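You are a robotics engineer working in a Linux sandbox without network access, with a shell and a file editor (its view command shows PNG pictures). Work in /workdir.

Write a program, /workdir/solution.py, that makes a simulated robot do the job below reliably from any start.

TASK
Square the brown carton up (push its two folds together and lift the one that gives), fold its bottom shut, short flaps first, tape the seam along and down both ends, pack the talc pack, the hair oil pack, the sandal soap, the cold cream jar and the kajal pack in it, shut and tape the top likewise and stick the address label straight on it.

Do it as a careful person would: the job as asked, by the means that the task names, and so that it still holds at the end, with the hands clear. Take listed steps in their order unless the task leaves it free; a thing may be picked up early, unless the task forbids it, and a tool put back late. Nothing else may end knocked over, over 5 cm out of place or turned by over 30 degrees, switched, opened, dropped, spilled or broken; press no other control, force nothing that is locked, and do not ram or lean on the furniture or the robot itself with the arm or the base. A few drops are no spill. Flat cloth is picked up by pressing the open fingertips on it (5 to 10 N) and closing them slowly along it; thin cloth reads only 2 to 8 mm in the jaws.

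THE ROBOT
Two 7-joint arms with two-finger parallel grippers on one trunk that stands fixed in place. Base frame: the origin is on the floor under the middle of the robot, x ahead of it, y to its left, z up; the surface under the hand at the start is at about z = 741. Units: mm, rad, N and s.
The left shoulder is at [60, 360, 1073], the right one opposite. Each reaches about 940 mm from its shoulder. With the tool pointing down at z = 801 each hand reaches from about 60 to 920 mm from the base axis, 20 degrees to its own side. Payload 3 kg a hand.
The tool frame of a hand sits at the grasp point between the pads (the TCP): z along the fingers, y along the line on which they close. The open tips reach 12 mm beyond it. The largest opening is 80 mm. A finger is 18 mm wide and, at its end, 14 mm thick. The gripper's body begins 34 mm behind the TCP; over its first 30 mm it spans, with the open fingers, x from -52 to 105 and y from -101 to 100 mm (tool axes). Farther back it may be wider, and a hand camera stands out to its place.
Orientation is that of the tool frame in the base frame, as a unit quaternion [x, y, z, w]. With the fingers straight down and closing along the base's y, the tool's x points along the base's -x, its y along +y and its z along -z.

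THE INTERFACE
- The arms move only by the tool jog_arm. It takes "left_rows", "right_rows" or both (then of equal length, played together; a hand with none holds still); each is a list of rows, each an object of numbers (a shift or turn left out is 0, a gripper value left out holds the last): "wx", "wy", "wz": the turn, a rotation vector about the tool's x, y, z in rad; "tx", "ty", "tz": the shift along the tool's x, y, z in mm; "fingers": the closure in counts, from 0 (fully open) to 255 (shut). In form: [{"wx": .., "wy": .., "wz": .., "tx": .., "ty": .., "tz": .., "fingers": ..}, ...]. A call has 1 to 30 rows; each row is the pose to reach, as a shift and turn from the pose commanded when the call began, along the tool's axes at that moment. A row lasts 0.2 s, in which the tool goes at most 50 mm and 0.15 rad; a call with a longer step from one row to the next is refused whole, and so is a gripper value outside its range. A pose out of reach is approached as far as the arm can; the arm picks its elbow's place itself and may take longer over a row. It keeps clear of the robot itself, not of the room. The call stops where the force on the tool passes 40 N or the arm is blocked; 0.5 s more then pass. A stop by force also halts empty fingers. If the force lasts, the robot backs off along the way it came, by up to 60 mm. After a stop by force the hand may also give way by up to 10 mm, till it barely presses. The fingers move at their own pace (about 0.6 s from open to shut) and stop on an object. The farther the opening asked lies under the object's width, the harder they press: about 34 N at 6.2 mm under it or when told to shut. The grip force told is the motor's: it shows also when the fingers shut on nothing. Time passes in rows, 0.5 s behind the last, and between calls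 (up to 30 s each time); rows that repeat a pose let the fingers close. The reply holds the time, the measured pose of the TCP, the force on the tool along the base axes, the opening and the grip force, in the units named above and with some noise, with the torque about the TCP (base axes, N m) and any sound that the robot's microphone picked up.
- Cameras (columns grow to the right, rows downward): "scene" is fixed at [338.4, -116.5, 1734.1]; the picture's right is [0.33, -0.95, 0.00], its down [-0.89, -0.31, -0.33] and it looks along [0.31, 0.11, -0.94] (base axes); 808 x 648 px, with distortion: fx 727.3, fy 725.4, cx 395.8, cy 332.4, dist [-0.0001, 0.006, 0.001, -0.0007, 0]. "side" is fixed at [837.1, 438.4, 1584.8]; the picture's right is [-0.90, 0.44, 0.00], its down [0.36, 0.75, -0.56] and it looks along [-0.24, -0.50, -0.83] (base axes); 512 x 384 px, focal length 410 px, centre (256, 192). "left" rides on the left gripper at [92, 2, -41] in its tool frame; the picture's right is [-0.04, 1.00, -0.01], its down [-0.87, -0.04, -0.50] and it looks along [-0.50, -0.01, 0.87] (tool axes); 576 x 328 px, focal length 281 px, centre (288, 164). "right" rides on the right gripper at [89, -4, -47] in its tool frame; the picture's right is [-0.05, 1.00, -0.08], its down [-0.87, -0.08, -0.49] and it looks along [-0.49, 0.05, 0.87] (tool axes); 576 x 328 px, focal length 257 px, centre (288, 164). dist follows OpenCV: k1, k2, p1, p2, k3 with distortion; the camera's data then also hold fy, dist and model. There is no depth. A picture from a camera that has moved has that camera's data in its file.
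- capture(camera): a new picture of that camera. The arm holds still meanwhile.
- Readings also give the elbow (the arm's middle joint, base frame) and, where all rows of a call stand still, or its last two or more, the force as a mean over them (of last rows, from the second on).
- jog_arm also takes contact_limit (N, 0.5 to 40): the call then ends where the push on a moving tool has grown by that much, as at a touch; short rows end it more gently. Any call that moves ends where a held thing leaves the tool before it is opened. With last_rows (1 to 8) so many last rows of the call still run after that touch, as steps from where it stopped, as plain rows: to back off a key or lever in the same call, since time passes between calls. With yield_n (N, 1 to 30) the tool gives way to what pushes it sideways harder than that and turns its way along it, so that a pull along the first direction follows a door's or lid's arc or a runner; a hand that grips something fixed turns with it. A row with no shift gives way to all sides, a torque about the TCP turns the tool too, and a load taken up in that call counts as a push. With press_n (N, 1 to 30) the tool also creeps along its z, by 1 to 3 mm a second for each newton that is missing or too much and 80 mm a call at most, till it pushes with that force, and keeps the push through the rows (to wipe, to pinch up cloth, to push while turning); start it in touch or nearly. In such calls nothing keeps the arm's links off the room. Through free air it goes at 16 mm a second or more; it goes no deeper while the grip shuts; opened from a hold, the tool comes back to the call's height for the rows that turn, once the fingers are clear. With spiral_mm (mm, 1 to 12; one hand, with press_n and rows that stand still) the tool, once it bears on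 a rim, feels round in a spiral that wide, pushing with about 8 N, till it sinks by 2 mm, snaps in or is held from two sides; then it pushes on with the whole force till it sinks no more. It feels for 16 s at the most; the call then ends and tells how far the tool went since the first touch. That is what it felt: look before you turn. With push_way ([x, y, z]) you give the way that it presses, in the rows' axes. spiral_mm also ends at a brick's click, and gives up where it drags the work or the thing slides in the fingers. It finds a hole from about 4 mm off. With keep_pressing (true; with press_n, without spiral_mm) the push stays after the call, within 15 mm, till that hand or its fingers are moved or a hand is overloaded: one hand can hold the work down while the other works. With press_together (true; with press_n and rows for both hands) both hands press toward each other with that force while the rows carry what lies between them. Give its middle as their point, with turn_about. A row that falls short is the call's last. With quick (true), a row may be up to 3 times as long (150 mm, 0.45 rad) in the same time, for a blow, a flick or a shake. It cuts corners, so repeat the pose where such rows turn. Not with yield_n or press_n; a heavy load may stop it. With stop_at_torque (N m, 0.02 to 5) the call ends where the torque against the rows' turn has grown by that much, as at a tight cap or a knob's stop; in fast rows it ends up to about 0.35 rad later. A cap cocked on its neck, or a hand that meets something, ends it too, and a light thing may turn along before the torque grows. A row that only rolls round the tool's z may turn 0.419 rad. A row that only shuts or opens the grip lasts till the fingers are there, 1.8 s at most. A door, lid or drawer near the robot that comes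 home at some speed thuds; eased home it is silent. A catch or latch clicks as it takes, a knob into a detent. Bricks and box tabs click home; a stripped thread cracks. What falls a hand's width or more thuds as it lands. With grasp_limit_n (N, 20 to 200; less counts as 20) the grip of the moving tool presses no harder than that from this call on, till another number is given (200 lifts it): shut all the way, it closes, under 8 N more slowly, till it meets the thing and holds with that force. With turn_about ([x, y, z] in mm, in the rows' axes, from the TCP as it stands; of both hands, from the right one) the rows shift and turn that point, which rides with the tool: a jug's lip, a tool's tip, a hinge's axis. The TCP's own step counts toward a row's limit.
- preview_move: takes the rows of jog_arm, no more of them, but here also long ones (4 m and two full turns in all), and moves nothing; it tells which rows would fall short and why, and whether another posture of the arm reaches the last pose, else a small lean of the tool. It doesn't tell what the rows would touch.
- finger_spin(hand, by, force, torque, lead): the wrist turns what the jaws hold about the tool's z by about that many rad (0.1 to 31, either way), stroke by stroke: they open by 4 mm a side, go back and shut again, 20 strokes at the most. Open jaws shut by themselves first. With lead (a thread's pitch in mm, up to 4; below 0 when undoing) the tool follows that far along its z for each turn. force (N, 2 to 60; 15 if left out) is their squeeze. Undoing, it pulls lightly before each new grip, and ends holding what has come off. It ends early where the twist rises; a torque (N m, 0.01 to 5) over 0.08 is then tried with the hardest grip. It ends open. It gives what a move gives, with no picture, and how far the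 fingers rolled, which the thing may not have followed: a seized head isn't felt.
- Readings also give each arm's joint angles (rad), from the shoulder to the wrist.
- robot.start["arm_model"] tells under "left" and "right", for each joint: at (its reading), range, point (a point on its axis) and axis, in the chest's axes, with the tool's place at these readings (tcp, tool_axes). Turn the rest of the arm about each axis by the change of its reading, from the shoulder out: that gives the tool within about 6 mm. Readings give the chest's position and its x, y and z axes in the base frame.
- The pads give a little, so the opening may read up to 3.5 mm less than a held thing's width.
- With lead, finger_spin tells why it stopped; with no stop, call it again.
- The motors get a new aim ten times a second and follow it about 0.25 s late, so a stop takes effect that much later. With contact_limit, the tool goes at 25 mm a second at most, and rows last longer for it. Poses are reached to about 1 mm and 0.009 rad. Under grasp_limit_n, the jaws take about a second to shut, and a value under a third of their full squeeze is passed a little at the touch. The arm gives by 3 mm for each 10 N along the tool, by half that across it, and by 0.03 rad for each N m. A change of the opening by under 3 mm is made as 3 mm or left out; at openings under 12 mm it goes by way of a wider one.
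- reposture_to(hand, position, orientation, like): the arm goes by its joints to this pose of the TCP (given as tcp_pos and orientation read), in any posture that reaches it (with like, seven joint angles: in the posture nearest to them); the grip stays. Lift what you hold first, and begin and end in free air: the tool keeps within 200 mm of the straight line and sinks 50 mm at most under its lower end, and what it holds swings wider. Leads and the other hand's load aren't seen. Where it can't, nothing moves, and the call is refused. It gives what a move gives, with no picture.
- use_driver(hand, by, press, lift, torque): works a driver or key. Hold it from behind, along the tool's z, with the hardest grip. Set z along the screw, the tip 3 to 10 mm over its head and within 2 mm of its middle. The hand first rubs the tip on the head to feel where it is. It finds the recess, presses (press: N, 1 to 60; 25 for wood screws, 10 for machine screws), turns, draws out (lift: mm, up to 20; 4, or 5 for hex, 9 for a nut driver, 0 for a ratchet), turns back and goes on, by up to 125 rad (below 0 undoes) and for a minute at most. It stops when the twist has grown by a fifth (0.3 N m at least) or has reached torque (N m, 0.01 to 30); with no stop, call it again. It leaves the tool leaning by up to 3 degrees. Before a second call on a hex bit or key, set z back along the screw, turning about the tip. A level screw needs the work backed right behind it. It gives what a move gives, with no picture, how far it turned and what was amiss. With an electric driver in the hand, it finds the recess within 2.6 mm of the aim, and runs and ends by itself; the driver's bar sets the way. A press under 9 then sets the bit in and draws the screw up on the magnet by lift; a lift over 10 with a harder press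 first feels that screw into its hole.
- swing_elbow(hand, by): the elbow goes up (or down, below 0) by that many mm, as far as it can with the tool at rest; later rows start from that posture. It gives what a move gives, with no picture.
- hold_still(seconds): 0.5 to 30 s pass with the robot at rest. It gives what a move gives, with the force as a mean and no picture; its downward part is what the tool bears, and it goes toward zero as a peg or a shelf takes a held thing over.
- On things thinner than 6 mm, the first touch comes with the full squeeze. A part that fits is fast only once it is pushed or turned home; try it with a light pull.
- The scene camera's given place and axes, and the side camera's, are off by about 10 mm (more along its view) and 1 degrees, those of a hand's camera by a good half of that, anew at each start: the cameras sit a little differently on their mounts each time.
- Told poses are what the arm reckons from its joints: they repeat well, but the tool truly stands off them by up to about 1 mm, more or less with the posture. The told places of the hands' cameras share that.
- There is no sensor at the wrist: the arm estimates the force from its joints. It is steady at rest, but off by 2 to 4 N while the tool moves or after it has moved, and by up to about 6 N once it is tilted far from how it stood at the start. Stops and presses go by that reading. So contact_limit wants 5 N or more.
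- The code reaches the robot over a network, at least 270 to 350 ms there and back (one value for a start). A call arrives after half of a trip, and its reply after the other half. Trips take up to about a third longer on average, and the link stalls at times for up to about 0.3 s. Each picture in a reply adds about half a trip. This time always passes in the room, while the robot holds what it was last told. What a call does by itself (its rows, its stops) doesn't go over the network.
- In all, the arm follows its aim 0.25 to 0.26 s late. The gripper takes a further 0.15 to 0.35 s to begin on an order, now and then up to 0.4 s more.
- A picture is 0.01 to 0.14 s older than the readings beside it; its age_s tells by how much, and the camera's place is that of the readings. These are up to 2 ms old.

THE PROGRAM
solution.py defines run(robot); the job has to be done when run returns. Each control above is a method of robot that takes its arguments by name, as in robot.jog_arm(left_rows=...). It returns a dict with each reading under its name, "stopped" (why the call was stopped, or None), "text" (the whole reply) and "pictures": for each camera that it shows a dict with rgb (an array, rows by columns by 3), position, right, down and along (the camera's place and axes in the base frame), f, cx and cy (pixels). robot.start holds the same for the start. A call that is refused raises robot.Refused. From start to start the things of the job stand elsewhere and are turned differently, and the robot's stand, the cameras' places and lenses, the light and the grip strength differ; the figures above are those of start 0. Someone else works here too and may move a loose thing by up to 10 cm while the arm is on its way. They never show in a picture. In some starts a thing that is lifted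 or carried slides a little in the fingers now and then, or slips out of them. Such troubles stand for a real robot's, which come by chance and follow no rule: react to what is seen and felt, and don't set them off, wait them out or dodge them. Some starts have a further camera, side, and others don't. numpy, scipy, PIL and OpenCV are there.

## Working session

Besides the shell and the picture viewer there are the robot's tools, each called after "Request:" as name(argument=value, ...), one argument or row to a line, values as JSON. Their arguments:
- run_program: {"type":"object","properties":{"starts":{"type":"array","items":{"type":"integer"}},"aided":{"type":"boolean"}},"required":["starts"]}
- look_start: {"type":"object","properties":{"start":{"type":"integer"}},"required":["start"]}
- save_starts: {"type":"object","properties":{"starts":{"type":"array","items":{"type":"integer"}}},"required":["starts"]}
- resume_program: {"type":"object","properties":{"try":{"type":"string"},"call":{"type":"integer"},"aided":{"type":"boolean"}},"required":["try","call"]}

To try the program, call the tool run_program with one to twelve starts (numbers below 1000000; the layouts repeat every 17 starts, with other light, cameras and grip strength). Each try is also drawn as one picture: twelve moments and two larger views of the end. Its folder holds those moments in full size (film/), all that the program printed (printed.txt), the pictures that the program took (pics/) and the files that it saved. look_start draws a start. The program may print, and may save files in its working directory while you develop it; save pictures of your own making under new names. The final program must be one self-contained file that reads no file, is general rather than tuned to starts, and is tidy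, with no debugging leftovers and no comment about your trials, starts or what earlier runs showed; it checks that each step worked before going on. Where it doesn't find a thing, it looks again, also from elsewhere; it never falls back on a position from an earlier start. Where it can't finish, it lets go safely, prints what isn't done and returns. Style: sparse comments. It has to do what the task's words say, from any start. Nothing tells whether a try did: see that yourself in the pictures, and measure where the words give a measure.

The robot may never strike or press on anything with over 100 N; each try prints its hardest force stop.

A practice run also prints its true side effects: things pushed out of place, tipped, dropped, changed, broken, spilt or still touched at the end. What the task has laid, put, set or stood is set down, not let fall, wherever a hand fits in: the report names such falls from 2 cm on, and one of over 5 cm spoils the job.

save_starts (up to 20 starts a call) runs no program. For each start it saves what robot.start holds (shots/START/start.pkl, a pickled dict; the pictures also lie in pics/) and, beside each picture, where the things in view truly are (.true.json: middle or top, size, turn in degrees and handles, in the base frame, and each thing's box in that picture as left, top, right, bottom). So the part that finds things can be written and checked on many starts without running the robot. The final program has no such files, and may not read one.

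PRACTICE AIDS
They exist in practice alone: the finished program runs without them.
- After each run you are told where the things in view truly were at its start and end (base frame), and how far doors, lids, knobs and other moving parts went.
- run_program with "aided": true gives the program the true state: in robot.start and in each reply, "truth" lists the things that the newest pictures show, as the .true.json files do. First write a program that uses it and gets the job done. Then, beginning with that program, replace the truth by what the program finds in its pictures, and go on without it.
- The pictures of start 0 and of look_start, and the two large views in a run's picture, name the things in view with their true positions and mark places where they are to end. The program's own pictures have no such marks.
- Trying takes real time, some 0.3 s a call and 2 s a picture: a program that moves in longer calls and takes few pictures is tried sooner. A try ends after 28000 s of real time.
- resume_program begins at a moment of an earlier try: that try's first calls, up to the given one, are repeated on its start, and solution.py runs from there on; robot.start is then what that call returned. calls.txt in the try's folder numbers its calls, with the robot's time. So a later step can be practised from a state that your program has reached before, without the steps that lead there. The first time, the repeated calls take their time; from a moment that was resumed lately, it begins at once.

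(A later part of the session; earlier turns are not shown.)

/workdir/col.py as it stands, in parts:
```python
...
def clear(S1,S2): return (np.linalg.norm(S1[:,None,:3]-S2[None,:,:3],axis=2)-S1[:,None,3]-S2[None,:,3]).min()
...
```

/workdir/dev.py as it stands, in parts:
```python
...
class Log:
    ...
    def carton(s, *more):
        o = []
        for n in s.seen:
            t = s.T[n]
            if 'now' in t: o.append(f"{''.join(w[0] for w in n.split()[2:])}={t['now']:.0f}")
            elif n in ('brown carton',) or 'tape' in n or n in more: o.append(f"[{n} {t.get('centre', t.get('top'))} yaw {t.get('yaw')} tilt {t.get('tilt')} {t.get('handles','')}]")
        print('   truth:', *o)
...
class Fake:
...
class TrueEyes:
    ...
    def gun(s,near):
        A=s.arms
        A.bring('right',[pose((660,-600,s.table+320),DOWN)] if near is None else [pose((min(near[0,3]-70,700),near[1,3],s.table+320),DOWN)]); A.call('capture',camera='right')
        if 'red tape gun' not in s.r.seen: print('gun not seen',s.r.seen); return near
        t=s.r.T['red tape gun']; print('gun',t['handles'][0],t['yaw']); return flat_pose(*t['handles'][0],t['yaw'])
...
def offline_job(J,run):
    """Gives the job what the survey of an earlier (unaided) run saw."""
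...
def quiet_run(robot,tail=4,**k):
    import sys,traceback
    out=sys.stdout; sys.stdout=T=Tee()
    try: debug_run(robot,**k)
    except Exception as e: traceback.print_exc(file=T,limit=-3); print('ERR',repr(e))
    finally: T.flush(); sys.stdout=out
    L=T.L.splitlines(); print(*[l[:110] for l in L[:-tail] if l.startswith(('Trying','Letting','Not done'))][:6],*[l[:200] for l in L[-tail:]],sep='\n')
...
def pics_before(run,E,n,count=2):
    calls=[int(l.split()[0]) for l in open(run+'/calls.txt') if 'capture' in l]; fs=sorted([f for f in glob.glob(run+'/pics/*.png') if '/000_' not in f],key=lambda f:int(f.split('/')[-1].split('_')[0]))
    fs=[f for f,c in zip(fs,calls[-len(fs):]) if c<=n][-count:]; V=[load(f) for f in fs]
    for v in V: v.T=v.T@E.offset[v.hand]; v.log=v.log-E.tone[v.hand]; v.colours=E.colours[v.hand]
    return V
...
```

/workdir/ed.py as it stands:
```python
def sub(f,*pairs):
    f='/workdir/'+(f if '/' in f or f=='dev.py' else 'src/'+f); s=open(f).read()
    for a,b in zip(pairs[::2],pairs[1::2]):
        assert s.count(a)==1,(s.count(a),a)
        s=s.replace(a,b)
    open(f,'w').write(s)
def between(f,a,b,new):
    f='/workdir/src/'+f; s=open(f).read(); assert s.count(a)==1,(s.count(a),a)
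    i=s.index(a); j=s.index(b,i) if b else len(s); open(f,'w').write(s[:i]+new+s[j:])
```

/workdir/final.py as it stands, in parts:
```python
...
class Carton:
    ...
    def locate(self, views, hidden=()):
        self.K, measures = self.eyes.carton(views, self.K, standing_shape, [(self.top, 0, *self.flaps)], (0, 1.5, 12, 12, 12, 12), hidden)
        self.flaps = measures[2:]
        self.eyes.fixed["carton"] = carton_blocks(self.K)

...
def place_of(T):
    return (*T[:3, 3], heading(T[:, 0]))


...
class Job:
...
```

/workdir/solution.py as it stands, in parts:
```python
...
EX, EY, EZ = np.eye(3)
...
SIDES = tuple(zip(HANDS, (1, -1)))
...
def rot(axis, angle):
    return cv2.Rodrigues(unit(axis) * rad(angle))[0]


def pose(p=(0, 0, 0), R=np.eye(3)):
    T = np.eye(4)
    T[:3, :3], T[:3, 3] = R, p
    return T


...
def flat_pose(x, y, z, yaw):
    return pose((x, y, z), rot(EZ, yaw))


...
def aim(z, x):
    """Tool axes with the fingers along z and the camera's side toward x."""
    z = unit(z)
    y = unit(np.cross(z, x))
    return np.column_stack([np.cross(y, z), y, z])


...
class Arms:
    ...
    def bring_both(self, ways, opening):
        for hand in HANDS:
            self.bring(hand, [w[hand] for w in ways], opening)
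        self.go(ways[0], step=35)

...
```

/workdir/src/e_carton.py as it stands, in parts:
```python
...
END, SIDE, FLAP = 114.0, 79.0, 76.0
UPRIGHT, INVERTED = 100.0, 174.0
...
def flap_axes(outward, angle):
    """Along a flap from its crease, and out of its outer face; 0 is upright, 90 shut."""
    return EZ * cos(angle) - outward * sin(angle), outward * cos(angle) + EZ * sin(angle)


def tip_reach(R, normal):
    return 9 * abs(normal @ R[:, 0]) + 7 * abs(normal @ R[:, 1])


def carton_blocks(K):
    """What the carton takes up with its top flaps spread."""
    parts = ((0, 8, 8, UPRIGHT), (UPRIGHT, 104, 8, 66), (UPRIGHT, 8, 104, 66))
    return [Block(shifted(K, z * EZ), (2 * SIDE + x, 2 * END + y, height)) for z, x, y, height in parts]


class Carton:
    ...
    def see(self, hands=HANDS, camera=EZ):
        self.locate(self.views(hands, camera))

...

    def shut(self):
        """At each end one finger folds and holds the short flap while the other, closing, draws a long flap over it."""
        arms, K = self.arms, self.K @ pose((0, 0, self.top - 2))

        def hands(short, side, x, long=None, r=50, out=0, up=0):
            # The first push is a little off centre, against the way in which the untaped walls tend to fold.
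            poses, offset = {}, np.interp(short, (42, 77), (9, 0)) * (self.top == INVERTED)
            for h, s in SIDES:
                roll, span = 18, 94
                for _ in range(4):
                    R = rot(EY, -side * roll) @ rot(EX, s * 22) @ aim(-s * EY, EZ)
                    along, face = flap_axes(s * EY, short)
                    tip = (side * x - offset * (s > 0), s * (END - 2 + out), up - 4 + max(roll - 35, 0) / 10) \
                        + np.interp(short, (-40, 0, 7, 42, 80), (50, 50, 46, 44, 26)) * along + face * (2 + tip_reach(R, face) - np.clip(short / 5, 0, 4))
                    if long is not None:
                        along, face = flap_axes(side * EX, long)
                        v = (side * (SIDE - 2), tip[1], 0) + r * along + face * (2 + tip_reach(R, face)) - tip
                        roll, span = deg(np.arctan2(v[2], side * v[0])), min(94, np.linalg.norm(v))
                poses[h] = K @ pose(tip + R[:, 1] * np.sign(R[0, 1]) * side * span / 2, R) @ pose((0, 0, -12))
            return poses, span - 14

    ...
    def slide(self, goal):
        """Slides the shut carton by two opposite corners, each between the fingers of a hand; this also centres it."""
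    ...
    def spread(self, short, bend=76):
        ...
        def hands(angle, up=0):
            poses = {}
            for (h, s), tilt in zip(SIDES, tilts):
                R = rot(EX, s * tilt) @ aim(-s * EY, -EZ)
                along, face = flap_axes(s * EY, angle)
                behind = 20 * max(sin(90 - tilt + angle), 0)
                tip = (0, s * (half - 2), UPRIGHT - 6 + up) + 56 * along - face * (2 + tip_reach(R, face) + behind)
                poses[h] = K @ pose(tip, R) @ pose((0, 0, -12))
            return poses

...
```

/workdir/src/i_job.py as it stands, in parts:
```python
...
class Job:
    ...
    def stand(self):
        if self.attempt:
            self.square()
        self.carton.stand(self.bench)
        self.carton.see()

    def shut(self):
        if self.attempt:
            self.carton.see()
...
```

```bash
cd /workdir && sed -n 1,61p dev.py | cut -c1-260; sed -n '129,150p;220,266p' dev.py | cut -c1-260
```

```text
import glob, time, pickle, os, json
for _f in sorted(glob.glob('/workdir/src/*.py')):
    exec(compile(open(_f).read(), _f, 'exec'))
np.set_printoptions(precision=1, suppress=True, linewidth=200)
STD = ('stops so far','taken','time_s','left_','right_','chest','left joints','right joints')
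def extra(r):
    return ' | '.join(l for l in r['text'].split('\n') if not l.startswith(STD)).replace('the force on the tool changed by as much as was asked; the commanded pose now lies on the row\'s line, as far along as the tool got','touch')
class Log:
    """Prints a line for each call."""
    def __init__(s, robot, quiet=False):
        s.r = robot; s.start = robot.start;
        if 'arm_model' not in s.start: s.start = {**s.start, 'arm_model': pickle.load(open('/workdir/shots/0/start.pkl','rb'))['arm_model']}
        if 'left_tcp_pos' not in s.start: s.start = {**s.start, **robot.hold_still(seconds=0.5)}
        s.Refused = robot.Refused; s.n = 0; s.T = {}; s.quiet = quiet; s.trace=None; s.frame=np.eye(4)
        s.note(robot.start)
    def note(s, r):
        s.seen = [t['name'] for t in r.get('truth') or []]
        for t in r.get('truth') or []: s.T[t['name']] = t
    def __getattr__(s, name):
        f = getattr(s.r, name)
        def g(**k):
            r = f(**k); s.n += 1; s.note(r); s.held(r); s.wallgap(name,k,r)
            hs = [h for h in HANDS if h+'_rows' in k or k.get('hand') == h] or ([] if name == 'capture' else HANDS)
            if s.trace and name!='capture' and s.trace[0]<=s.n<=s.trace[1]: s.line(r)
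            if s.quiet==2 or s.quiet and extra(r) in ('','heard: rip'): return r
            if name == 'preview_move': print(f'  [{s.n}] preview', r['text']); return r
            print(f"  [{s.n}] {r.get('time_s')} {name} {k.get('camera','')}", *[f"{h[0].upper()} {np.array(r[h+'_tcp_pos'])} F{np.array(r[h+'_force'])} w{r[h+'_grip_width']}" for h in hs], 'STOP' if r['stopped'] else '', extra(r), flush=True)
            return r
        return g
    def held(s, r):
        A=s.__dict__.get('A'); H=s.__dict__.setdefault('H',{})
        for h in HANDS:
            if A is None or h+'_tcp_pos' not in r: continue
            T=inv(pose(r[h+'_tcp_pos'],Rotation.from_quat(r[h+'_orientation']).as_matrix()))
            c={n:apply(T,[s.T[n]['centre']]+list(s.T[n].get('handles') or [])).ravel() for n in s.seen if n in GOODS or 'gun' in n}
            if h not in A.taken or not c: H[h]=c; continue
            n=min(c,key=lambda n:np.linalg.norm(c[n][-3:]))
            if n in H[h] and 2.2<np.abs(c[n]-H[h][n]).max() and not ("gun" in n and c[n][3:]@c[n][3:]<50**2): print(f'   [{s.n}] slid {n}',c[n]-H[h][n],r[h+'_grip_force']); H[h]=c
    def wallgap(s, name, k, r):
        A=s.__dict__.get('A'); E=s.__dict__.get('E')
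        if A is None or E.rim is None or not ('right_rows' in k or k.get('hand')=='right'): return
        q0,q1=A.joints('right'),np.array(r['right_joint angles']); y=0
        for u in np.linspace(0,1,9) if name=='reposture_to' else [1]:
            T,P,_=A.chain['right'].forward(q0+u*(q1-q0)); y=min(y,apply(T,HAND)[:,1].min(),P[:,1].min()-70)
        if y<E.rim[:,0,1].min()-55: print(f'   [{s.n}] near wall {name} {y-E.rim[:,0,1].min():.0f}')
    def line(s, r):
        B,a,fl=true_box(s); Fi=inv(s.frame); f=lambda v:' '.join(f'{x:.1f}' for x in v)
        o=[f'[{s.n}]']+[f"{h[0].upper()} {f(apply(Fi,r[h+'_tcp_pos']))} F {f(Fi[:3,:3]@r[h+'_force'])} |" for h in HANDS]+[f'a={a:.0f}']
        if B is not None: B=Fi@B; o+=[f(B[:3,3]),f'yaw{heading(B[:3,0]):.0f} xz{deg(np.arcsin(B[2,0])):.0f} zz{deg(np.arcsin(np.clip(B[2,2],-1,1))):.0f}']
        if s.__dict__.get('q'): o+=[' '.join(f'{x:.1f}' for x in r[s.q+'_joint angles'])]
        print(*o,' '.join(f'{k}{v}' for k,v in sorted(fl.items()) if abs(v)>1 and not (k[1]=='b' and v>87)),'STOP' if r['stopped'] else '',*re.findall(r"heard: (.*)", r["text"]),flush=True)
    def wall(s):
        for n in s.seen:
            if n.endswith('wall'): return 180-s.T[n]['now'] if 'back' in n else s.T[n]['now']
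    def carton(s, *more):
        o = []
        for n in s.seen:
            t = s.T[n]
            if 'now' in t: o.append(f"{''.join(w[0] for w in n.split()[2:])}={t['now']:.0f}")
            elif n in ('brown carton',) or 'tape' in n or n in more: o.append(f"[{n} {t.get('centre', t.get('top'))} yaw {t.get('yaw')} tilt {t.get('tilt')} {t.get('handles','')}]")
        print('   truth:', *o)
def true_box(robot):
    """Frame at the middle of the tube: x to the left wall, y front to back, z bottom to top; wall angle; flap angles."""
    T={n:robot.T[n] for n in robot.seen}; a=robot.wall()
    if a is None: a=getattr(robot,'_a',90) if '_a' in robot.__dict__ else 90
    robot.__dict__['_a']=a
    d=np.array([-np.cos(rad(a)),np.sin(rad(a)),0]); n=np.array([d[1],-d[0],0])
    C={'front':-75*d-2*EY,'back':75*d+2*EY,'left':110*EX+2*n,'right':-110*EX-2*n}
    N={'front':-EY,'back':EY,'left':n,'right':-n}
    P,Q,fl=[],[],{}
    for w,c in C.items():
        t=T.get('brown carton' if w=='front' else f'brown carton {w} wall')
        if t: P.append(c);Q.append(t['centre'])
        for e,s in (('top',1),('bottom',-1)):
            t=T.get(f'brown carton {w} {e} flap')
            if t:
                p=c+s*EZ*(48 if w in('front','back') else 44); P+=[p,p+38*(s*EZ*np.cos(rad(t['now']))-N[w]*np.sin(rad(t['now'])))]; Q+=[t['pivot'],t['centre']]; fl[w[0]+e[0]]=round(t['now'])
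    if len(P)<3: return None,a,fl
    P,Q=np.array(P),np.array(Q); R=Rotation.align_vectors(Q-Q.mean(0),P-P.mean(0))[0].as_matrix()
    return pose(Q.mean(0)-R@P.mean(0),R),a,fl
def say(robot,A,*w):
    B,a,fl=true_box(robot)
    print(*w,'L',A.force('left'),'R',A.force('right'),f'a={a:.0f}',*(() if B is None else (B[:3,3].round().astype(int),f'yaw{heading(B[:3,0]):.0f} xz{deg(np.arcsin(B[2,0])):.0f} zz{deg(np.arcsin(B[2,2])):.0f}')),' '.join(f'{k}{v}' for k,v in sorted(fl.items())
def debug_run(robot, state=None, first=None, last=99, prep=None, retry=True):
    """state: pickle saved after a step of an earlier try (resume at that call)."""
    robot=Log(robot,1); J=Job(robot); robot.E=E=J.eyes; robot.A=A=J.arms; acc=E.accept
    def err(a,b,p=360): o=inv(b)@a; return f'e({o[0,3]:.1f} {o[1,3]:.1f} {wrap(heading(o[:,0]),p):.1f})'
    def accept(w,fits,least):
        n,q=max(fits,key=lambda f:f[1]); T=flat_pose(*n[:4]); o=''; S={k:robot.T[k] for k in robot.seen}
        try:
            if w=='carton':
                B,a,fl=true_box(robot); o=err(T,flat_pose(*B[:3,3],heading(B[:,0])-90),180)+f' a{a:.0f} '+' '.join(f'{k}{v}' for k,v in sorted(fl.items()) if abs(v)>1 and not (k[1]=='b' and v>87))
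            elif w=='flat carton': t=S['brown carton']; o=err(T,flat_pose(*t['centre'],t['yaw']+90)@pose((0,-75,0)))+f" dz{n[2]-t['foot_top_z'][0]:.1f}"
            elif w=='tape gun': t=S['red tape gun']; o=err(T,flat_pose(*t['handles'][0],t['yaw']))
            elif 'label' in w: t=robot.T['address label']; o=err(T,flat_pose(*t['centre'],t['yaw']+90))
            else: t=robot.T[w]; o=err(T,flat_pose(*t['centre'],t['yaw']),180 if w!=JAR else .01)
        except Exception: pass
        print(f'   [{robot.n}] see {w}',*[f'{v:.0f}' for v in n[[0,1,3]]],n[4:].round().astype(int),f'q{100*q:.0f}',o,flush=True)
        return acc(w,fits,least)
    E.accept=accept
    keys=dict(eyes='colours offset tone rim top goods fixed table',carton='K top flaps',gun='G home park',arms='high',self='label bench')
    part=lambda p:J if p=='self' else getattr(J,p); k0=0
    if state:
        k0,robot.n,D=pickle.load(open(state,'rb'))
        for (p,a),v in D.items():
            if a=='goods': E.goods.update({n:Block(*b) for n,b in v.items()})
            elif a=='fixed': E.fixed.update({n:[Block(*b) for b in l] for n,l in v.items()})
            else: setattr(part(p),a,v)
    if prep: prep(J,robot)
    t0=time.time()
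    def saved(k,step,what):
        def go():
            print(f'== {k} {what} [{robot.n}] {A.last["time_s"]:.0f}s real {time.time()-t0:.0f}',flush=True)
            try: step()
            except Exception as e:
                import traceback
                print('   !!',*[f'{os.path.basename(f.filename)[2:-3]}:{f.lineno}' for f in traceback.extract_tb(e.__traceback__)[1:]]); raise
            D={(p,a):getattr(part(p),a) for p,l in keys.items() for a in l.split()}
            D['eyes','goods']={n:(b.T,b.size) for n,b in E.goods.items()}; D['eyes','fixed']={n:[(b.T,b.size) for b in l] for n,l in E.fixed.items()}
            pickle.dump((k+1,robot.n,D),open(f'state{k+1:02}.pkl','wb'))
        return go
    steps=[(w,saved(k,s,w)) for k,(w,s) in enumerate(J.steps())][k0 if first is None else first:last+1]
    if retry: J.steps=lambda:steps; J.run()
    else:
        for w,s in steps: s()
    print('END',A.last['time_s'],round(time.time()-t0))
class Tee:
    def __init__(s): s.f=open('log.txt','w'); s.L=''
    def write(s,t): s.f.write(t); s.L+=t
    def flush(s): s.f.flush()
```

```bash
cd /workdir && sed -n '274,300p' dev.py | cut -c1-240 && cat > exp/s4321.py <<'E'
import sys; sys.path.insert(0,'/workdir')
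from dev import *
RUN='/workdir/runs/134_start4321'
def standing(J,n=171):
    offline_job(J,RUN); C=J.carton; J.eyes.goods.clear(); C.K=J.bench
    C.locate(pics_before(RUN,J.eyes,n)); print('K',np.array(place_of(C.K)),C.flaps,'bench',np.array(place_of(J.bench)))
def prep(J,robot):
    standing(J); robot.frame=J.carton.K; robot.trace=(3,22); robot.quiet=2
def run(robot): quiet_run(robot,26,prep=prep,first=4,last=4,retry=False)
if __name__=='__main__':
    J=Job(Fake(0)); standing(J)
E
python exp/s4321.py; sed -n '81,83p' dev.py
```

```text
def restored(run,k):
    _,n,D=pickle.load(open(f'{run}/state{k:02}.pkl','rb')); E=Eyes(None)
    for a in 'colours offset tone rim top table'.split(): setattr(E,a,D.get(('eyes',a),E.colours))
    E.goods={n:Block(*b) for n,b in D['eyes','goods'].items()}; E.fixed={n:[Block(*b) for b in l] for n,l in D['eyes','fixed'].items()}
    return E,D,n
def pics_before(run,E,n,count=2):
    calls=[int(l.split()[0]) for l in open(run+'/calls.txt') if 'capture' in l]; fs=sorted([f for f in glob.glob(run+'/pics/*.png') if '/000_' not in f],key=lambda f:int(f.split('/')[-1].split('_')[0]))
    fs=[f for f,c in zip(fs,calls[-len(fs):]) if c<=n][-count:]; V=[load(f) for f in fs]
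    for v in V: v.T=v.T@E.offset[v.hand]; v.log=v.log-E.tone[v.hand]; v.colours=E.colours[v.hand]
    return V
def tell_goods(J,robot):
    """Prints the planner's moves."""
    G,E,A=J.goods,J.eyes,J.arms
    def told(f):
        def g(n,hand,hold,*p):
            t=E.goods[n]; H=t.T@hold; r=lambda v,k=0:np.round(v,k).tolist()
            print(f.__name__,n,hand,'span',round(A.chain[hand].span(H)),'z',r(H[:3,2],2),'x',r(H[:3,0],2),'from',r(place_of(t.T)),'to',r(place_of(p[-1]))); f(n,hand,hold,*p)
        return g
    G.draw,G.shift=told(G.draw),told(G.shift)
def packing_state(J,run,K,**goods):
    offline_job(J,run); E=J.eyes; C=J.carton
    for k,p in goods.items():
        n=globals()[k]
        if p: E.goods[n]=Block(flat_pose(*p[:2],E.table,p[2]),E.goods[n].size)
        else: del E.goods[n]
    C.K,C.top,C.flaps=flat_pose(*K[:2],E.table,K[2]),UPRIGHT,np.full(4,-35.); E.fixed['carton']=carton_blocks(C.K)
   gun 7143 q0.75 / 1613 q0.43
K [ 766.4 -286.6  746.2    2.9] [-8.  -0.4 -1.1  1.2] bench [ 660.  -280.   746.2    8. ]
class Fake:
    Refused=ValueError
    def __init__(s,i): s.start=pickle.load(open(f'/workdir/shots/{i}/start.pkl','rb'))
```

```bash
cd /workdir && sed -i 's/def standing(J,n=171)/def standing(J,n=138)/' exp/s4321.py && python exp/s4321.py && cp exp/s4321.py solution.py
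```

```text
K [ 658.5 -281.2  746.2    7.5] [ 0.7 -0.4 -0.5 -0. ] bench [ 660.  -280.   746.2    8. ]
```

Request:
resume_program(
  try="134_start4321",
  call=138,
  aided=true,
)

```text
start 4321: the program ran to its end; ended at 411 s after 30 calls; force stops 0; side effects: none; picture: runs/135_start4321/film.png
truly, at the start (base frame, mm): brown carton middle [694.0, -178.0, 748.0], turned -99.0 degrees; talc pack middle [885.0, -43.0, 761.0], turned 102.0 degrees; brown carton inside top [652.0, -172.0, 825.0], turned -99.0 degrees; hair oil pack middle [642.0, 95.0, 764.0], turned -75.0 degrees; sandal soap middle [745.0, 52.0, 760.0], turned 32.0 degrees; cold cream jar middle [572.0, 109.0, 763.0], turned -142.0 degrees; kajal pack middle [554.0, -25.0, 756.0], turned -102.0 degrees; address label middle [851.0, 180.0, 822.0], turned -93.0 degrees; brown carton back bottom flap middle [586.0, -313.0, 757.0], turned to 0.0 degrees (shut 90.0, open 0.0); brown carton right bottom flap middle [584.0, -348.0, 751.0], turned to -0.0 degrees (shut 90.0, open 0.0); brown carton back wall middle [671.0, -326.0, 757.0], turned to 178.0 degrees (shut 90.0, open 0.0); brown carton right wall middle [665.0, -361.0, 751.0], turned to 2.0 degrees (shut 90.0, open 0.0); brown carton front bottom flap middle [609.0, -165.0, 748.0], turned to 0.0 degrees (shut 90.0, open 0.0); brown carton left bottom flap middle [618.0, -131.0, 755.0], turned to 0.0 degrees (shut 90.0, open 0.0); brown carton back top flap middle [756.0, -340.0, 757.0], turned to 0.0 degrees (shut 90.0, open 0.0); brown carton right top flap middle [747.0, -374.0, 751.0], turned to -0.0 degrees (shut 90.0, open 0.0)
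truly, at the end (base frame, mm): brown carton middle [583.0, -296.0, 871.0], turned -81.0 degrees; talc pack middle [558.0, 199.0, 761.0], turned 0.0 degrees; brown carton inside top [659.0, -285.0, 913.0], turned -81.0 degrees; hair oil pack middle [642.0, 95.0, 764.0], turned -75.0 degrees; sandal soap middle [745.0, 52.0, 760.0], turned 32.0 degrees; cold cream jar middle [572.0, 109.0, 763.0], turned -142.0 degrees; kajal pack middle [559.0, -1.0, 756.0], turned -155.0 degrees; address label middle [851.0, 180.0, 822.0], turned -93.0 degrees; brown carton right bottom flap middle [670.0, -358.0, 917.0], turned to 86.7 degrees (shut 90.0, open 0.0); brown carton right wall middle [676.0, -395.0, 871.0], turned to 89.8 degrees (shut 90.0, open 0.0); brown carton front bottom flap middle [610.0, -292.0, 945.0], turned to 46.5 degrees (shut 90.0, open 0.0); brown carton back bottom flap middle [707.0, -277.0, 945.0], turned to 46.7 degrees (shut 90.0, open 0.0); brown carton left bottom flap middle [648.0, -212.0, 917.0], turned to 86.7 degrees (shut 90.0, open 0.0); brown carton left wall middle [642.0, -174.0, 871.0], turned to 89.8 degrees (shut 90.0, open 0.0); brown carton back wall middle [735.0, -273.0, 871.0], turned to 90.2 degrees (shut 90.0, open 0.0); brown carton right top flap middle [676.0, -395.0, 788.0], turned to -0.0 degrees (shut 90.0, open 0.0)
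truly, parts that move: brown carton back bottom flap turns from 90 (shut) to 0 (open) degrees: 0 at the start, 0 to 87.7 on the way, 46.7 at the end; brown carton right bottom flap turns from 90 (shut) to 0 (open) degrees: -0 at the start, -0 to 104 on the way, 86.7 at the end; brown carton back wall turns from 90 (shut) to 0 (open) degrees: 178 at the start, 47.7 to 178 on the way, 90.2 at the end; brown carton right wall turns from 90 (shut) to 0 (open) degrees: 2 at the start, 2 to 132.3 on the way, 89.8 at the end; brown carton front bottom flap turns from 90 (shut) to 0 (open) degrees: 0 at the start, 0 to 87.9 on the way, 46.5 at the end; brown carton left bottom flap turns from 90 (shut) to 0 (open) degrees: 0 at the start, 0 to 100.7 on the way, 86.7 at the end; brown carton back top flap turns from 90 (shut) to 0 (open) degrees: 0 at the start, 0 to 0.6 on the way, 0.6 at the end; brown carton right top flap turns from 90 (shut) to 0 (open) degrees: -0 at the start, -0 to -0 on the way, -0 at the end
-47.0 -93.3 191.4 F -2.7 1.6 3.8 | a=88 1.5 -0.5 124.5 yaw91 xz-0 zz-90  
[5] L -19.4 94.3 198.1 F -1.4 1.8 12.2 | R -17.0 -94.2 198.8 F -4.0 0.4 15.5 | a=88 2.4 -0.6 124.6 yaw91 xz0 zz-90 fb53 
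[6] L -37.8 94.8 205.9 F -1.6 4.6 10.8 | R -35.0 -94.0 206.1 F -2.8 -1.4 12.2 | a=88 3.7 -0.4 124.4 yaw91 xz0 zz-90 fb28 
[7] L -39.9 144.1 211.5 F 0.5 2.6 1.7 | R -39.0 -143.7 210.5 F -1.8 -0.3 -2.2 | a=88 2.6 -2.7 124.5 yaw92 xz-0 zz-90 fb25 lb87 rb80 
[8] L 62.9 98.7 208.5 F -0.3 3.1 1.6 | R 64.6 -98.7 208.1 F -4.5 -1.7 -1.9 | a=88 2.6 -2.6 124.6 yaw92 xz0 zz-90 fb25 lb87 rb80 
[9] L 49.3 96.8 193.8 F -1.7 5.9 9.8 | R 50.3 -97.7 192.7 F -3.0 -4.3 4.7 | a=88 2.7 -2.6 124.6 yaw92 xz0 zz-90 fb25 
[10] L 19.3 95.8 197.4 F -1.6 4.4 10.1 | R 20.9 -96.8 199.0 F -5.8 -2.1 14.7 | a=89 3.2 -2.8 124.6 yaw91 xz-0 zz-90 bb56 fb25 
[11] L 37.3 95.7 205.8 F -0.7 3.2 10.7 | R 39.1 -96.7 206.4 F -4.8 -2.9 10.1 | a=89 1.6 -2.7 124.6 yaw91 xz0 zz-90 bb29 fb25 
[12] L 39.8 99.2 211.4 F -1.6 2.3 0.0 | R 41.4 -98.6 210.7 F -4.3 -1.2 -1.7 | a=90 1.1 -2.5 124.7 yaw91 xz0 zz-90 bb28 fb25 lb84 rb84 
[13] L 33.6 97.4 193.4 F -1.7 7.2 9.3 | R 34.9 -97.8 192.2 F -1.8 -5.6 7.6 | a=90 1.1 -2.5 124.6 yaw91 xz0 zz-90 bb28 fb25 
[14] L 5.7 95.8 185.9 F 0.6 1.1 9.1 | R 6.4 -97.2 186.2 F -4.8 -4.3 8.6 | a=90 -0.6 -2.8 124.5 yaw91 xz0 zz-90 bb85 fb25 
[15] L 14.1 95.1 202.5 F -1.7 1.4 8.2 | R 16.3 -96.5 203.4 F -5.2 -1.4 12.7 | a=90 3.0 -2.6 124.6 yaw91 xz0 zz-90 bb47 fb25 
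[16] L 17.8 143.7 209.5 F -2.0 2.2 1.9 | R 19.4 -143.7 209.5 F -4.1 -1.6 -2.5 | a=89 1.2 -2.5 124.5 yaw91 xz0 zz-90 bb44 fb25 lb86 rb87 
[17] L -47.6 98.9 209.0 F -1.3 2.8 2.0 | R -45.9 -98.2 208.5 F -2.5 -1.1 -2.0 | a=89 1.2 -2.5 124.5 yaw91 xz0 zz-90 bb44 fb25 lb86 rb87 
[18] L -32.4 97.2 192.9 F -1.9 6.3 9.6 | R -30.9 -97.9 191.2 F -1.8 -2.9 4.1 | a=89 2.2 -2.6 124.5 yaw91 xz-0 zz-90 bb44 fb25 
[19] L -5.2 95.9 186.0 F -2.2 3.6 9.4 | R -2.6 -96.2 186.2 F -4.0 -3.2 10.7 | a=88 4.2 -2.3 124.4 yaw92 xz0 zz-90 bb44 fb84 
[20] L -13.4 95.5 202.3 F 0.2 2.9 9.4 | R -11.7 -95.5 202.7 F -2.4 -1.3 12.2 | a=89 0.2 -2.5 124.6 yaw91 xz-0 zz-90 bb44 fb46 
[21] L -17.7 143.6 209.4 F -1.1 2.2 1.8 | R -16.9 -143.4 209.6 F -4.2 -1.5 -1.7 | a=89 -0.6 -3.2 124.5 yaw91 xz-0 zz-90 bb44 fb46 lb87 rb87 
[22] L -0.6 81.2 275.5 F -1.3 3.1 1.1 | R 1.1 -81.3 275.3 F -2.5 -2.2 -2.4 | a=89 -0.6 -3.1 124.6 yaw92 xz0 zz-90 bb44 fb46 lb87 rb87 
   [30] see carton 658 -285 9 [174   0  47  87  46  88] q82 e(-1.4 -0.3 -0.1) a90 bb47 fb46 lb87 rb87
END 410.3 73
```

```bash
cd /workdir && head -8 runs/135_start4321/log.txt | cut -c1-220; sed -n 138,160p runs/135_start4321/calls.txt | tr '\n' ' '; for r in runs/10[0-2]_*; do echo $r; grep -h "^\[" $r/log.txt 2>/dev/null | head -14 | cut -c1-170; done; cat exp/v309.py | head -30
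```

```text
   [0] see carton 659 -281 8 [174   0   1   0  -1   0] q82 e(0.4 -1.1 -0.7) a89 
K [ 658.5 -281.2  746.2    7.5] [ 0.7 -0.4 -0.5 -0. ] bench [ 660.  -280.   746.2    8. ]
== 4 fold the bottom shut [0] 313s real 0
[3] L -58.2 170.5 236.2 F 0.4 3.4 2.4 | R -48.0 -170.4 235.1 F -3.2 -1.2 -4.0 | a=89 -0.4 0.9 124.5 yaw91 xz-0 zz-90  
[4] L -51.9 92.5 192.9 F -1.7 -1.8 8.4 | R -47.0 -93.3 191.4 F -2.7 1.6 3.8 | a=88 1.5 -0.5 124.5 yaw91 xz-0 zz-90  
[5] L -19.4 94.3 198.1 F -1.4 1.8 12.2 | R -17.0 -94.2 198.8 F -4.0 0.4 15.5 | a=88 2.4 -0.6 124.6 yaw91 xz0 zz-90 fb53 
[6] L -37.8 94.8 205.9 F -1.6 4.6 10.8 | R -35.0 -94.0 206.1 F -2.8 -1.4 12.2 | a=88 3.7 -0.4 124.4 yaw91 xz0 zz-90 fb28 
[7] L -39.9 144.1 211.5 F 0.5 2.6 1.7 | R -39.0 -143.7 210.5 F -1.8 -0.3 -2.2 | a=88 2.6 -2.7 124.5 yaw92 xz-0 zz-90 fb25 lb87 rb80 
138 312.9 s capture 139 314.8 s jog_arm 140 316.4 s jog_arm 141 318.0 s jog_arm 142 324.1 s jog_arm 143 331.4 s jog_arm 144 334.5 s jog_arm 145 336.7 s jog_arm 146 341.4 s jog_arm 147 343.6 s jog_arm 148 351.1 s jog_arm 149 354.3 s jog_arm 150 356.0 s jog_arm 151 358.0 s jog_arm 152 365.4 s jog_arm 153 369.7 s jog_arm 154 371.9 s jog_arm 155 375.8 s jog_arm 156 378.0 s jog_arm 157 385.4 s jog_arm 158 389.7 s jog_arm 159 391.9 s jog_arm 160 394.8 s jog_arm runs/100_start309
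runs/101_start309
runs/102_start309
import sys; sys.path.insert(0,'/workdir')
from dev import *
run='runs/092_start309'; E,V=prepared(run); acc=E.accept
def accept(w,fits,least):
    print(w,*[(f[0].round(),round(f[1],2)) for f in sorted(fits,key=lambda f:-f[1])[:2]]); return acc(w,fits,0)
E.accept=accept; E.look_round=lambda a=0:V; E.adjust=lambda v:None
L,G,F=E.survey(0)
k=E.goods[KAJAL]; fit=Fit(V,KAJAL,pack_shape,E.others(KAJAL)); n=np.array([*place_of(k.T),*k.size])
S=[(v,l) for v,l in fit.seen if sees(v,k.T[:3,3])]; print(fit.matches(n).round())
top=np.vstack([np.hstack([overlay(v,fit,n,2,l if u else None,48) for v,l in S][:6]) for u in (0,1)])
W=[load(f'{run}/pics/{f}.png') for f in ('161_left','164_right')]
for v in W: v.T=v.T@E.offset[v.hand]; v.log=v.log-E.tone[v.hand]; v.colours=E.colours[v.hand]
W=unfinger(run,W); E.goods.clear(); E.fixed.pop('gun')
K,m=E.carton(W,flat_pose(660,-280,E.table,8),standing_shape,(174,0,0,0,0,0),(0,1.5,12,12,12,12))
fit=Fit(W,'card',standing_shape); bot=np.hstack([overlay(v,fit,np.array([*place_of(K),*m]),1) for v in W])
save('v/a.png',np.vstack([np.pad(top,((0,0),(0,1152-top.shape[1]),(0,0))),bot]))
```

```bash
cd /workdir && python - <<'E'
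from ed import *
sub('src/e_carton.py',
'''def carton_blocks(K):''',
'''def on_short_flap(R, end, angle):
    """Where a fingertip holds a short flap at that angle, from the middle of the opening; the hand keeps off the long flaps."""
    along, face = flap_axes(end * EY, angle)
    lever = np.interp(angle, (-40, 0, 7, 42, 80), (50, 50, 46, 44, 26))
    return (0, end * (END - 2), -4) + lever * along + face * (2 + tip_reach(R, face) - np.clip(angle / 5, 0, 4))


def carton_blocks(K):''',
'''    def shut(self):
        """At each end''',
'''    def bend_short(self):
        """Bends the short flaps in with the fingers astride a long one, which keeps the untaped walls from folding up."""
        arms, K = self.arms, self.K @ pose((2 - SIDE, 0, self.top - 2))

        def hands(angle):
            tools = [(h, s, rot(EX, s * 22) @ aim(-s * EY, EZ)) for h, s in SIDES]
            return {h: K @ pose(on_short_flap(R, s, angle), R) @ pose((0, 0, -12)) for h, s, R in tools}

        arms.bring_both([hands(-42), hands(98)], 24)
        arms.go([hands(f) for f in range(-7, 15, 7)], step=6)
        arms.go(hands(14), opening=9)
        arms.go([hands(f) for f in (*range(21, 99, 7), *range(91, 20, -7))], step=6)
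        arms.go(hands(21), opening=24)
        arms.go(hands(-42), step=10)
        self.flaps[1::2] = 52

    def shut(self):
        """At each end''',
'''            # The first push is a little off centre, against the way in which the untaped walls tend to fold.
            poses, offset = {}, np.interp(short, (42, 77), (9, 0)) * (self.top == INVERTED)
''','''            poses = {}
''',
'''                    along, face = flap_axes(s * EY, short)
                    tip = (side * x - offset * (s > 0), s * (END - 2 + out), up - 4 + max(roll - 35, 0) / 10) \\
                        + np.interp(short, (-40, 0, 7, 42, 80), (50, 50, 46, 44, 26)) * along + face * (2 + tip_reach(R, face) - np.clip(short / 5, 0, 4))
''','''                    tip = on_short_flap(R, s, short) + (side * x, s * out, up + max(roll - 35, 0) / 10)
''')
sub('src/i_job.py',
'''        if self.attempt:
            self.carton.see()
        self.gun.laid = 0
        self.carton.shut()''',
'''        if self.attempt:
            self.slide(self.bench)
        if max(abs(self.carton.flaps)) < 10:
            self.carton.bend_short()
            self.carton.see()
        self.gun.laid = 0
        self.carton.shut()''')
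E
cat > exp/s4321.py <<'E'
import sys; sys.path.insert(0,'/workdir')
from dev import *
RUN='/workdir/runs/134_start4321'; ERR=(0,0,0,-2.0)
def standing(J,n=138):
    offline_job(J,RUN); C=J.carton; J.eyes.goods.clear(); C.K=J.bench
    C.locate(pics_before(RUN,J.eyes,n))
def prep(J,robot):
    standing(J); robot.frame=J.carton.K; robot.trace=(3,18); robot.quiet=2; J.carton.K=J.carton.K@flat_pose(*ERR)
    go=J.arms.go
    def g(w,**k):
        if isinstance(w,list) and len(w)==23:
            for i in range(0,23,3): go(w[i:i+3],**k)
        else: go(w,**k)
    J.arms.go=g
def run(robot): quiet_run(robot,20,prep=prep,first=4,last=4,retry=False)
E
cp exp/s4321.py solution.py
```

```text
(no output)
```

Request:
resume_program(
  try="134_start4321",
  call=138,
  aided=true,
)

```text
start 4321: the program ran to its end; ended at 444 s after 51 calls; force stops 0; side effects: none; picture: runs/136_start4321/film.png
truly, at the start (base frame, mm): brown carton middle [694.0, -178.0, 748.0], turned -99.0 degrees; talc pack middle [885.0, -43.0, 761.0], turned 102.0 degrees; brown carton inside top [652.0, -172.0, 825.0], turned -99.0 degrees; hair oil pack middle [642.0, 95.0, 764.0], turned -75.0 degrees; sandal soap middle [745.0, 52.0, 760.0], turned 32.0 degrees; cold cream jar middle [572.0, 109.0, 763.0], turned -142.0 degrees; kajal pack middle [554.0, -25.0, 756.0], turned -102.0 degrees; address label middle [851.0, 180.0, 822.0], turned -93.0 degrees; brown carton back bottom flap middle [586.0, -313.0, 757.0], turned to 0.0 degrees (shut 90.0, open 0.0); brown carton right bottom flap middle [584.0, -348.0, 751.0], turned to -0.0 degrees (shut 90.0, open 0.0); brown carton back wall middle [671.0, -326.0, 757.0], turned to 178.0 degrees (shut 90.0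, open 0.0); brown carton right wall middle [665.0, -361.0, 751.0], turned to 2.0 degrees (shut 90.0, open 0.0); brown carton front bottom flap middle [609.0, -165.0, 748.0], turned to 0.0 degrees (shut 90.0, open 0.0); brown carton left bottom flap middle [618.0, -131.0, 755.0], turned to 0.0 degrees (shut 90.0, open 0.0); brown carton back top flap middle [756.0, -340.0, 757.0], turned to 0.0 degrees (shut 90.0, open 0.0); brown carton right top flap middle [747.0, -374.0, 751.0], turned to -0.0 degrees (shut 90.0, open 0.0)
truly, at the end (base frame, mm): brown carton middle [582.0, -290.0, 871.0], turned -82.0 degrees; talc pack middle [558.0, 199.0, 761.0], turned 0.0 degrees; brown carton inside top [658.0, -280.0, 913.0], turned -82.0 degrees; hair oil pack middle [642.0, 95.0, 764.0], turned -75.0 degrees; sandal soap middle [745.0, 52.0, 760.0], turned 32.0 degrees; cold cream jar middle [572.0, 109.0, 763.0], turned -142.0 degrees; kajal pack middle [559.0, -1.0, 756.0], turned -155.0 degrees; address label middle [851.0, 180.0, 822.0], turned -93.0 degrees; brown carton right bottom flap middle [670.0, -356.0, 916.0], turned to 88.6 degrees (shut 90.0, open 0.0); brown carton right wall middle [674.0, -394.0, 871.0], turned to 87.5 degrees (shut 90.0, open 0.0); brown carton back bottom flap middle [708.0, -279.0, 945.0], turned to 46.3 degrees (shut 90.0, open 0.0); brown carton front bottom flap middle [610.0, -286.0, 945.0], turned to 47.0 degrees (shut 90.0, open 0.0); brown carton left bottom flap middle [648.0, -210.0, 916.0], turned to 88.6 degrees (shut 90.0, open 0.0); brown carton left wall middle [644.0, -172.0, 871.0], turned to 87.5 degrees (shut 90.0, open 0.0); brown carton back wall middle [735.0, -275.0, 871.0], turned to 92.5 degrees (shut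 90.0, open 0.0); brown carton right top flap middle [674.0, -394.0, 788.0], turned to -0.0 degrees (shut 90.0, open 0.0)
truly, parts that move: brown carton back bottom flap turns from 90 (shut) to 0 (open) degrees: 0 at the start, -1.8 to 87.4 on the way, 46.3 at the end; brown carton right bottom flap turns from 90 (shut) to 0 (open) degrees: -0 at the start, -0 to 103.5 on the way, 88.6 at the end; brown carton back wall turns from 90 (shut) to 0 (open) degrees: 178 at the start, 90.8 to 178 on the way, 92.5 at the end; brown carton right wall turns from 90 (shut) to 0 (open) degrees: 2 at the start, 2 to 89.2 on the way, 87.5 at the end; brown carton front bottom flap turns from 90 (shut) to 0 (open) degrees: 0 at the start, -1.5 to 87.8 on the way, 47 at the end; brown carton left bottom flap turns from 90 (shut) to 0 (open) degrees: 0 at the start, 0 to 100.9 on the way, 88.6 at the end; brown carton back top flap turns from 90 (shut) to 0 (open) degrees: 0 at the start, 0 to 1 on the way, 1 at the end; brown carton right top flap turns from 90 (shut) to 0 (open) degrees: -0 at the start, -0 to -0 on the way, -0 at the end
   [0] see carton 659 -281 8 [174   0   1   0  -1   0] q82 e(0.4 -1.0 -0.8) a89 
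== 4 fold the bottom shut [0] 313s real 0
[3] L -71.3 166.5 202.9 F -0.6 3.1 1.3 | R -82.1 -161.1 202.4 F -4.1 -1.4 -3.5 | a=89 -0.4 1.0 124.5 yaw91 xz-0 zz-90  
[4] L -72.4 116.9 216.9 F -1.1 6.7 2.8 | R -80.0 -111.7 216.8 F -5.9 -6.2 -1.9 | a=86 0.1 -1.3 124.5 yaw91 xz-0 zz-90 lb15 rb15 
[5] L -72.8 116.4 216.8 F -1.6 6.8 3.0 | R -80.0 -111.6 217.0 F -5.1 -6.9 -2.6 | a=86 0.3 -2.4 124.5 yaw90 xz-0 zz-90 lb16 rb15 
[6] L -72.8 102.9 211.2 F -1.0 8.9 5.7 | R -78.9 -97.6 210.5 F -3.5 -7.5 3.3 | a=86 0.9 -3.2 124.5 yaw90 xz0 zz-90 lb36 rb37 
[7] L -73.1 96.0 201.4 F -1.8 2.7 11.5 | R -78.7 -90.0 199.4 F -3.1 -0.9 8.8 | a=86 0.6 -2.9 124.5 yaw90 xz-0 zz-90 bb-2 lb55 rb60 
[8] L -73.6 100.5 188.4 F -1.3 4.8 10.2 | R -78.5 -95.8 187.6 F -4.3 -3.3 8.2 | a=87 0.5 -1.6 124.5 yaw90 xz-0 zz-90 bb-2 lb75 rb78 
[9] L -73.8 97.3 179.8 F -0.5 2.7 8.1 | R -78.6 -92.3 177.7 F -3.3 0.7 4.3 | a=87 0.6 -1.1 124.5 yaw90 xz0 zz-90 bb-2 
[10] L -73.5 99.4 185.7 F -0.5 3.0 4.8 | R -78.8 -94.4 185.0 F -4.4 -0.5 1.6 | a=87 0.6 -1.1 124.4 yaw90 xz0 zz-90 bb-2 lb82 rb86 
[11] L -73.7 96.7 196.8 F -0.8 3.1 2.7 | R -79.1 -90.6 195.5 F -3.7 -1.2 -0.6 | a=87 0.7 -1.2 124.4 yaw90 xz0 zz-90 bb-2 lb62 rb66 
[12] L -73.6 99.7 209.1 F -0.7 2.2 1.3 | R -79.2 -94.9 208.2 F -3.3 -0.7 -1.8 | a=87 0.8 -0.9 124.4 yaw90 xz0 zz-90 bb-2 lb48 rb52 
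[13] L -73.2 107.3 214.3 F -0.0 2.0 1.7 | R -79.4 -101.9 213.2 F -3.0 -0.4 -1.3 | a=86 1.3 0.3 124.4 yaw90 xz-0 zz-90 bb-2 lb48 rb52 
[14] L -73.0 107.7 214.2 F -0.1 2.2 1.7 | R -79.4 -101.8 213.3 F -3.2 -0.5 -1.4 | a=86 1.3 0.3 124.4 yaw90 xz-0 zz-90 bb-2 lb48 rb52 
[15] L -71.0 166.7 203.0 F -0.7 1.8 1.5 | R -81.6 -160.8 202.1 F -4.1 -0.4 -2.4 | a=86 1.3 0.3 124.4 yaw90 xz-0 zz-90 bb-2 lb48 rb52 
[16] L -79.4 177.0 315.1 F 0.3 1.9 1.2 | R -81.8 -160.8 202.3 F -3.5 -1.3 -2.2 | a=86 1.2 0.4 124.4 yaw90 xz0 zz-90 bb-2 lb48 rb52 
[17] L -50.1 239.6 345.0 F -1.8 1.4 1.8 | R -81.8 -161.0 202.3 F -4.3 -1.8 -2.1 | a=86 1.2 0.4 124.4 yaw90 xz0 zz-90 bb-2 lb48 rb52 
   [21] see carton 660 -281 7 [174  -3   0  52  -2  55] q84 e(0.4 -0.4 -0.5) a86 bb-2 lb48 rb52
   [51] see carton 658 -283 8 [174  -2  47  88  47  88] q84 e(-1.1 0.2 -0.2) a88 bb46 fb47
END 442.8 93
```

```bash
cd /workdir && python - <<'E'
from ed import *
sub('src/e_carton.py','self.K @ pose((2 - SIDE, 0, self.top - 2))','self.K @ flat_pose(2 - SIDE, 0, self.top - 2, 1)','arms.go(hands(14), opening=9)','arms.go(hands(14), opening=8)')
E
sed -i 's/ERR=(0,0,0,-2.0)/ERR=(2.5,2,0,2.5)/; s/robot.trace=(3,18)/robot.trace=(4,15)/; s/quiet_run(robot,20/quiet_run(robot,15/' exp/s4321.py && cp exp/s4321.py solution.py
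```

```text
(no output)
```

Request:
resume_program(
  try="134_start4321",
  call=138,
  aided=true,
)

```text
start 4321: the program ran to its end; ended at 444 s after 51 calls; force stops 0; side effects: none; picture: runs/137_start4321/film.png
truly, at the start (base frame, mm): brown carton middle [694.0, -178.0, 748.0], turned -99.0 degrees; talc pack middle [885.0, -43.0, 761.0], turned 102.0 degrees; brown carton inside top [652.0, -172.0, 825.0], turned -99.0 degrees; hair oil pack middle [642.0, 95.0, 764.0], turned -75.0 degrees; sandal soap middle [745.0, 52.0, 760.0], turned 32.0 degrees; cold cream jar middle [572.0, 109.0, 763.0], turned -142.0 degrees; kajal pack middle [554.0, -25.0, 756.0], turned -102.0 degrees; address label middle [851.0, 180.0, 822.0], turned -93.0 degrees; brown carton back bottom flap middle [586.0, -313.0, 757.0], turned to 0.0 degrees (shut 90.0, open 0.0); brown carton right bottom flap middle [584.0, -348.0, 751.0], turned to -0.0 degrees (shut 90.0, open 0.0); brown carton back wall middle [671.0, -326.0, 757.0], turned to 178.0 degrees (shut 90.0, open 0.0); brown carton right wall middle [665.0, -361.0, 751.0], turned to 2.0 degrees (shut 90.0, open 0.0); brown carton front bottom flap middle [609.0, -165.0, 748.0], turned to 0.0 degrees (shut 90.0, open 0.0); brown carton left bottom flap middle [618.0, -131.0, 755.0], turned to 0.0 degrees (shut 90.0, open 0.0); brown carton back top flap middle [756.0, -340.0, 757.0], turned to 0.0 degrees (shut 90.0, open 0.0); brown carton right top flap middle [747.0, -374.0, 751.0], turned to -0.0 degrees (shut 90.0, open 0.0)
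truly, at the end (base frame, mm): brown carton middle [585.0, -299.0, 871.0], turned -77.0 degrees; talc pack middle [558.0, 199.0, 761.0], turned 0.0 degrees; brown carton inside top [660.0, -282.0, 913.0], turned -77.0 degrees; hair oil pack middle [642.0, 95.0, 764.0], turned -75.0 degrees; sandal soap middle [745.0, 52.0, 760.0], turned 32.0 degrees; cold cream jar middle [572.0, 109.0, 763.0], turned -142.0 degrees; kajal pack middle [559.0, -1.0, 756.0], turned -155.0 degrees; address label middle [851.0, 180.0, 822.0], turned -93.0 degrees; brown carton right bottom flap middle [677.0, -356.0, 916.0], turned to 87.6 degrees (shut 90.0, open 0.0); brown carton right wall middle [685.0, -393.0, 871.0], turned to 88.8 degrees (shut 90.0, open 0.0); brown carton front bottom flap middle [613.0, -293.0, 945.0], turned to 47.0 degrees (shut 90.0, open 0.0); brown carton back bottom flap middle [709.0, -274.0, 945.0], turned to 46.9 degrees (shut 90.0, open 0.0); brown carton left bottom flap middle [644.0, -212.0, 916.0], turned to 87.6 degrees (shut 90.0, open 0.0); brown carton left wall middle [636.0, -175.0, 871.0], turned to 88.8 degrees (shut 90.0, open 0.0); brown carton back wall middle [736.0, -268.0, 871.0], turned to 91.2 degrees (shut 90.0, open 0.0); brown carton right top flap middle [685.0, -393.0, 788.0], turned to -0.0 degrees (shut 90.0, open 0.0)
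truly, parts that move: brown carton back bottom flap turns from 90 (shut) to 0 (open) degrees: 0 at the start, -1.5 to 88 on the way, 46.9 at the end; brown carton right bottom flap turns from 90 (shut) to 0 (open) degrees: -0 at the start, -0 to 103.8 on the way, 87.6 at the end; brown carton back wall turns from 90 (shut) to 0 (open) degrees: 178 at the start, 90.1 to 178 on the way, 91.2 at the end; brown carton right wall turns from 90 (shut) to 0 (open) degrees: 2 at the start, 2 to 89.9 on the way, 88.8 at the end; brown carton front bottom flap turns from 90 (shut) to 0 (open) degrees: 0 at the start, -1.4 to 88.3 on the way, 47 at the end; brown carton left bottom flap turns from 90 (shut) to 0 (open) degrees: 0 at the start, 0 to 100.7 on the way, 87.6 at the end; brown carton back top flap turns from 90 (shut) to 0 (open) degrees: 0 at the start, 0 to 1.3 on the way, 1.3 at the end; brown carton right top flap turns from 90 (shut) to 0 (open) degrees: -0 at the start, -0 to -0 on the way, -0 at the end
[4] L -81.4 112.4 218.1 F -0.7 7.2 2.3 | R -66.7 -115.3 216.3 F -4.5 -7.5 -0.5 | a=88 -2.1 -0.6 124.5 yaw92 xz-0 zz-90 lb15 rb16 
[5] L -81.1 111.8 217.6 F -1.1 6.9 2.7 | R -66.5 -115.2 216.4 F -4.3 -6.1 -1.4 | a=87 1.4 -0.5 124.5 yaw94 xz-0 zz-90 lb16 rb16 
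[6] L -80.1 97.5 210.9 F 0.2 8.3 5.7 | R -66.7 -101.7 210.9 F -3.6 -6.4 3.7 | a=87 1.7 -0.6 124.5 yaw94 xz-0 zz-90 lb37 rb36 
[7] L -80.3 91.4 201.9 F 0.1 4.7 12.0 | R -67.3 -93.6 199.2 F -6.1 -0.6 8.5 | a=87 1.7 -0.5 124.5 yaw94 xz-0 zz-90 lb55 rb61 
[8] L -80.6 95.5 189.3 F -1.1 4.5 10.5 | R -66.8 -99.3 187.2 F -3.6 -2.5 8.6 | a=87 1.9 0.3 124.5 yaw94 xz-0 zz-90 lb73 rb79 
[9] L -81.6 93.4 180.3 F -0.8 3.2 9.0 | R -67.2 -96.2 177.7 F -2.4 -0.2 5.6 | a=88 1.9 0.5 124.4 yaw94 xz-0 zz-90  
[10] L -80.7 95.6 187.2 F -1.2 3.8 4.1 | R -66.6 -98.0 184.8 F -3.1 -1.9 1.6 | a=87 2.1 0.4 124.5 yaw94 xz-0 zz-90 lb78 rb86 
[11] L -80.8 93.3 196.2 F -1.1 3.6 1.8 | R -67.8 -94.6 196.0 F -3.3 -3.0 -1.9 | a=87 1.9 0.2 124.5 yaw94 xz0 zz-90 lb62 rb65 
[12] L -80.9 96.1 208.7 F -0.7 2.0 0.7 | R -67.0 -98.8 208.7 F -2.8 -2.4 -2.4 | a=87 1.6 -0.3 124.5 yaw94 xz0 zz-90 lb47 rb52 
[13] L -81.4 103.1 214.2 F -0.7 2.3 1.1 | R -66.9 -106.3 213.5 F -2.8 -1.6 -2.2 | a=87 1.6 -0.2 124.4 yaw94 xz-0 zz-90 lb47 rb52 
[14] L -81.3 103.2 214.3 F -0.7 2.3 1.2 | R -67.0 -106.1 213.5 F -2.8 -1.9 -2.3 | a=87 1.6 -0.2 124.4 yaw94 xz-0 zz-90 lb47 rb52 
[15] L -85.0 162.0 203.1 F -0.2 1.4 0.6 | R -63.3 -164.8 202.6 F -2.5 -0.8 -0.9 | a=87 1.6 -0.2 124.4 yaw94 xz-0 zz-90 lb47 rb52 
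   [21] see carton 661 -281 12 [174  -2   0  52  -2  53] q82 e(0.7 -0.3 -0.3) a87 lb47 rb52
   [51] see carton 660 -284 13 [174  -1  47  88  46  88] q88 e(-0.8 -0.3 -0.1) a89 bb47 fb47
END 443.4 88
```

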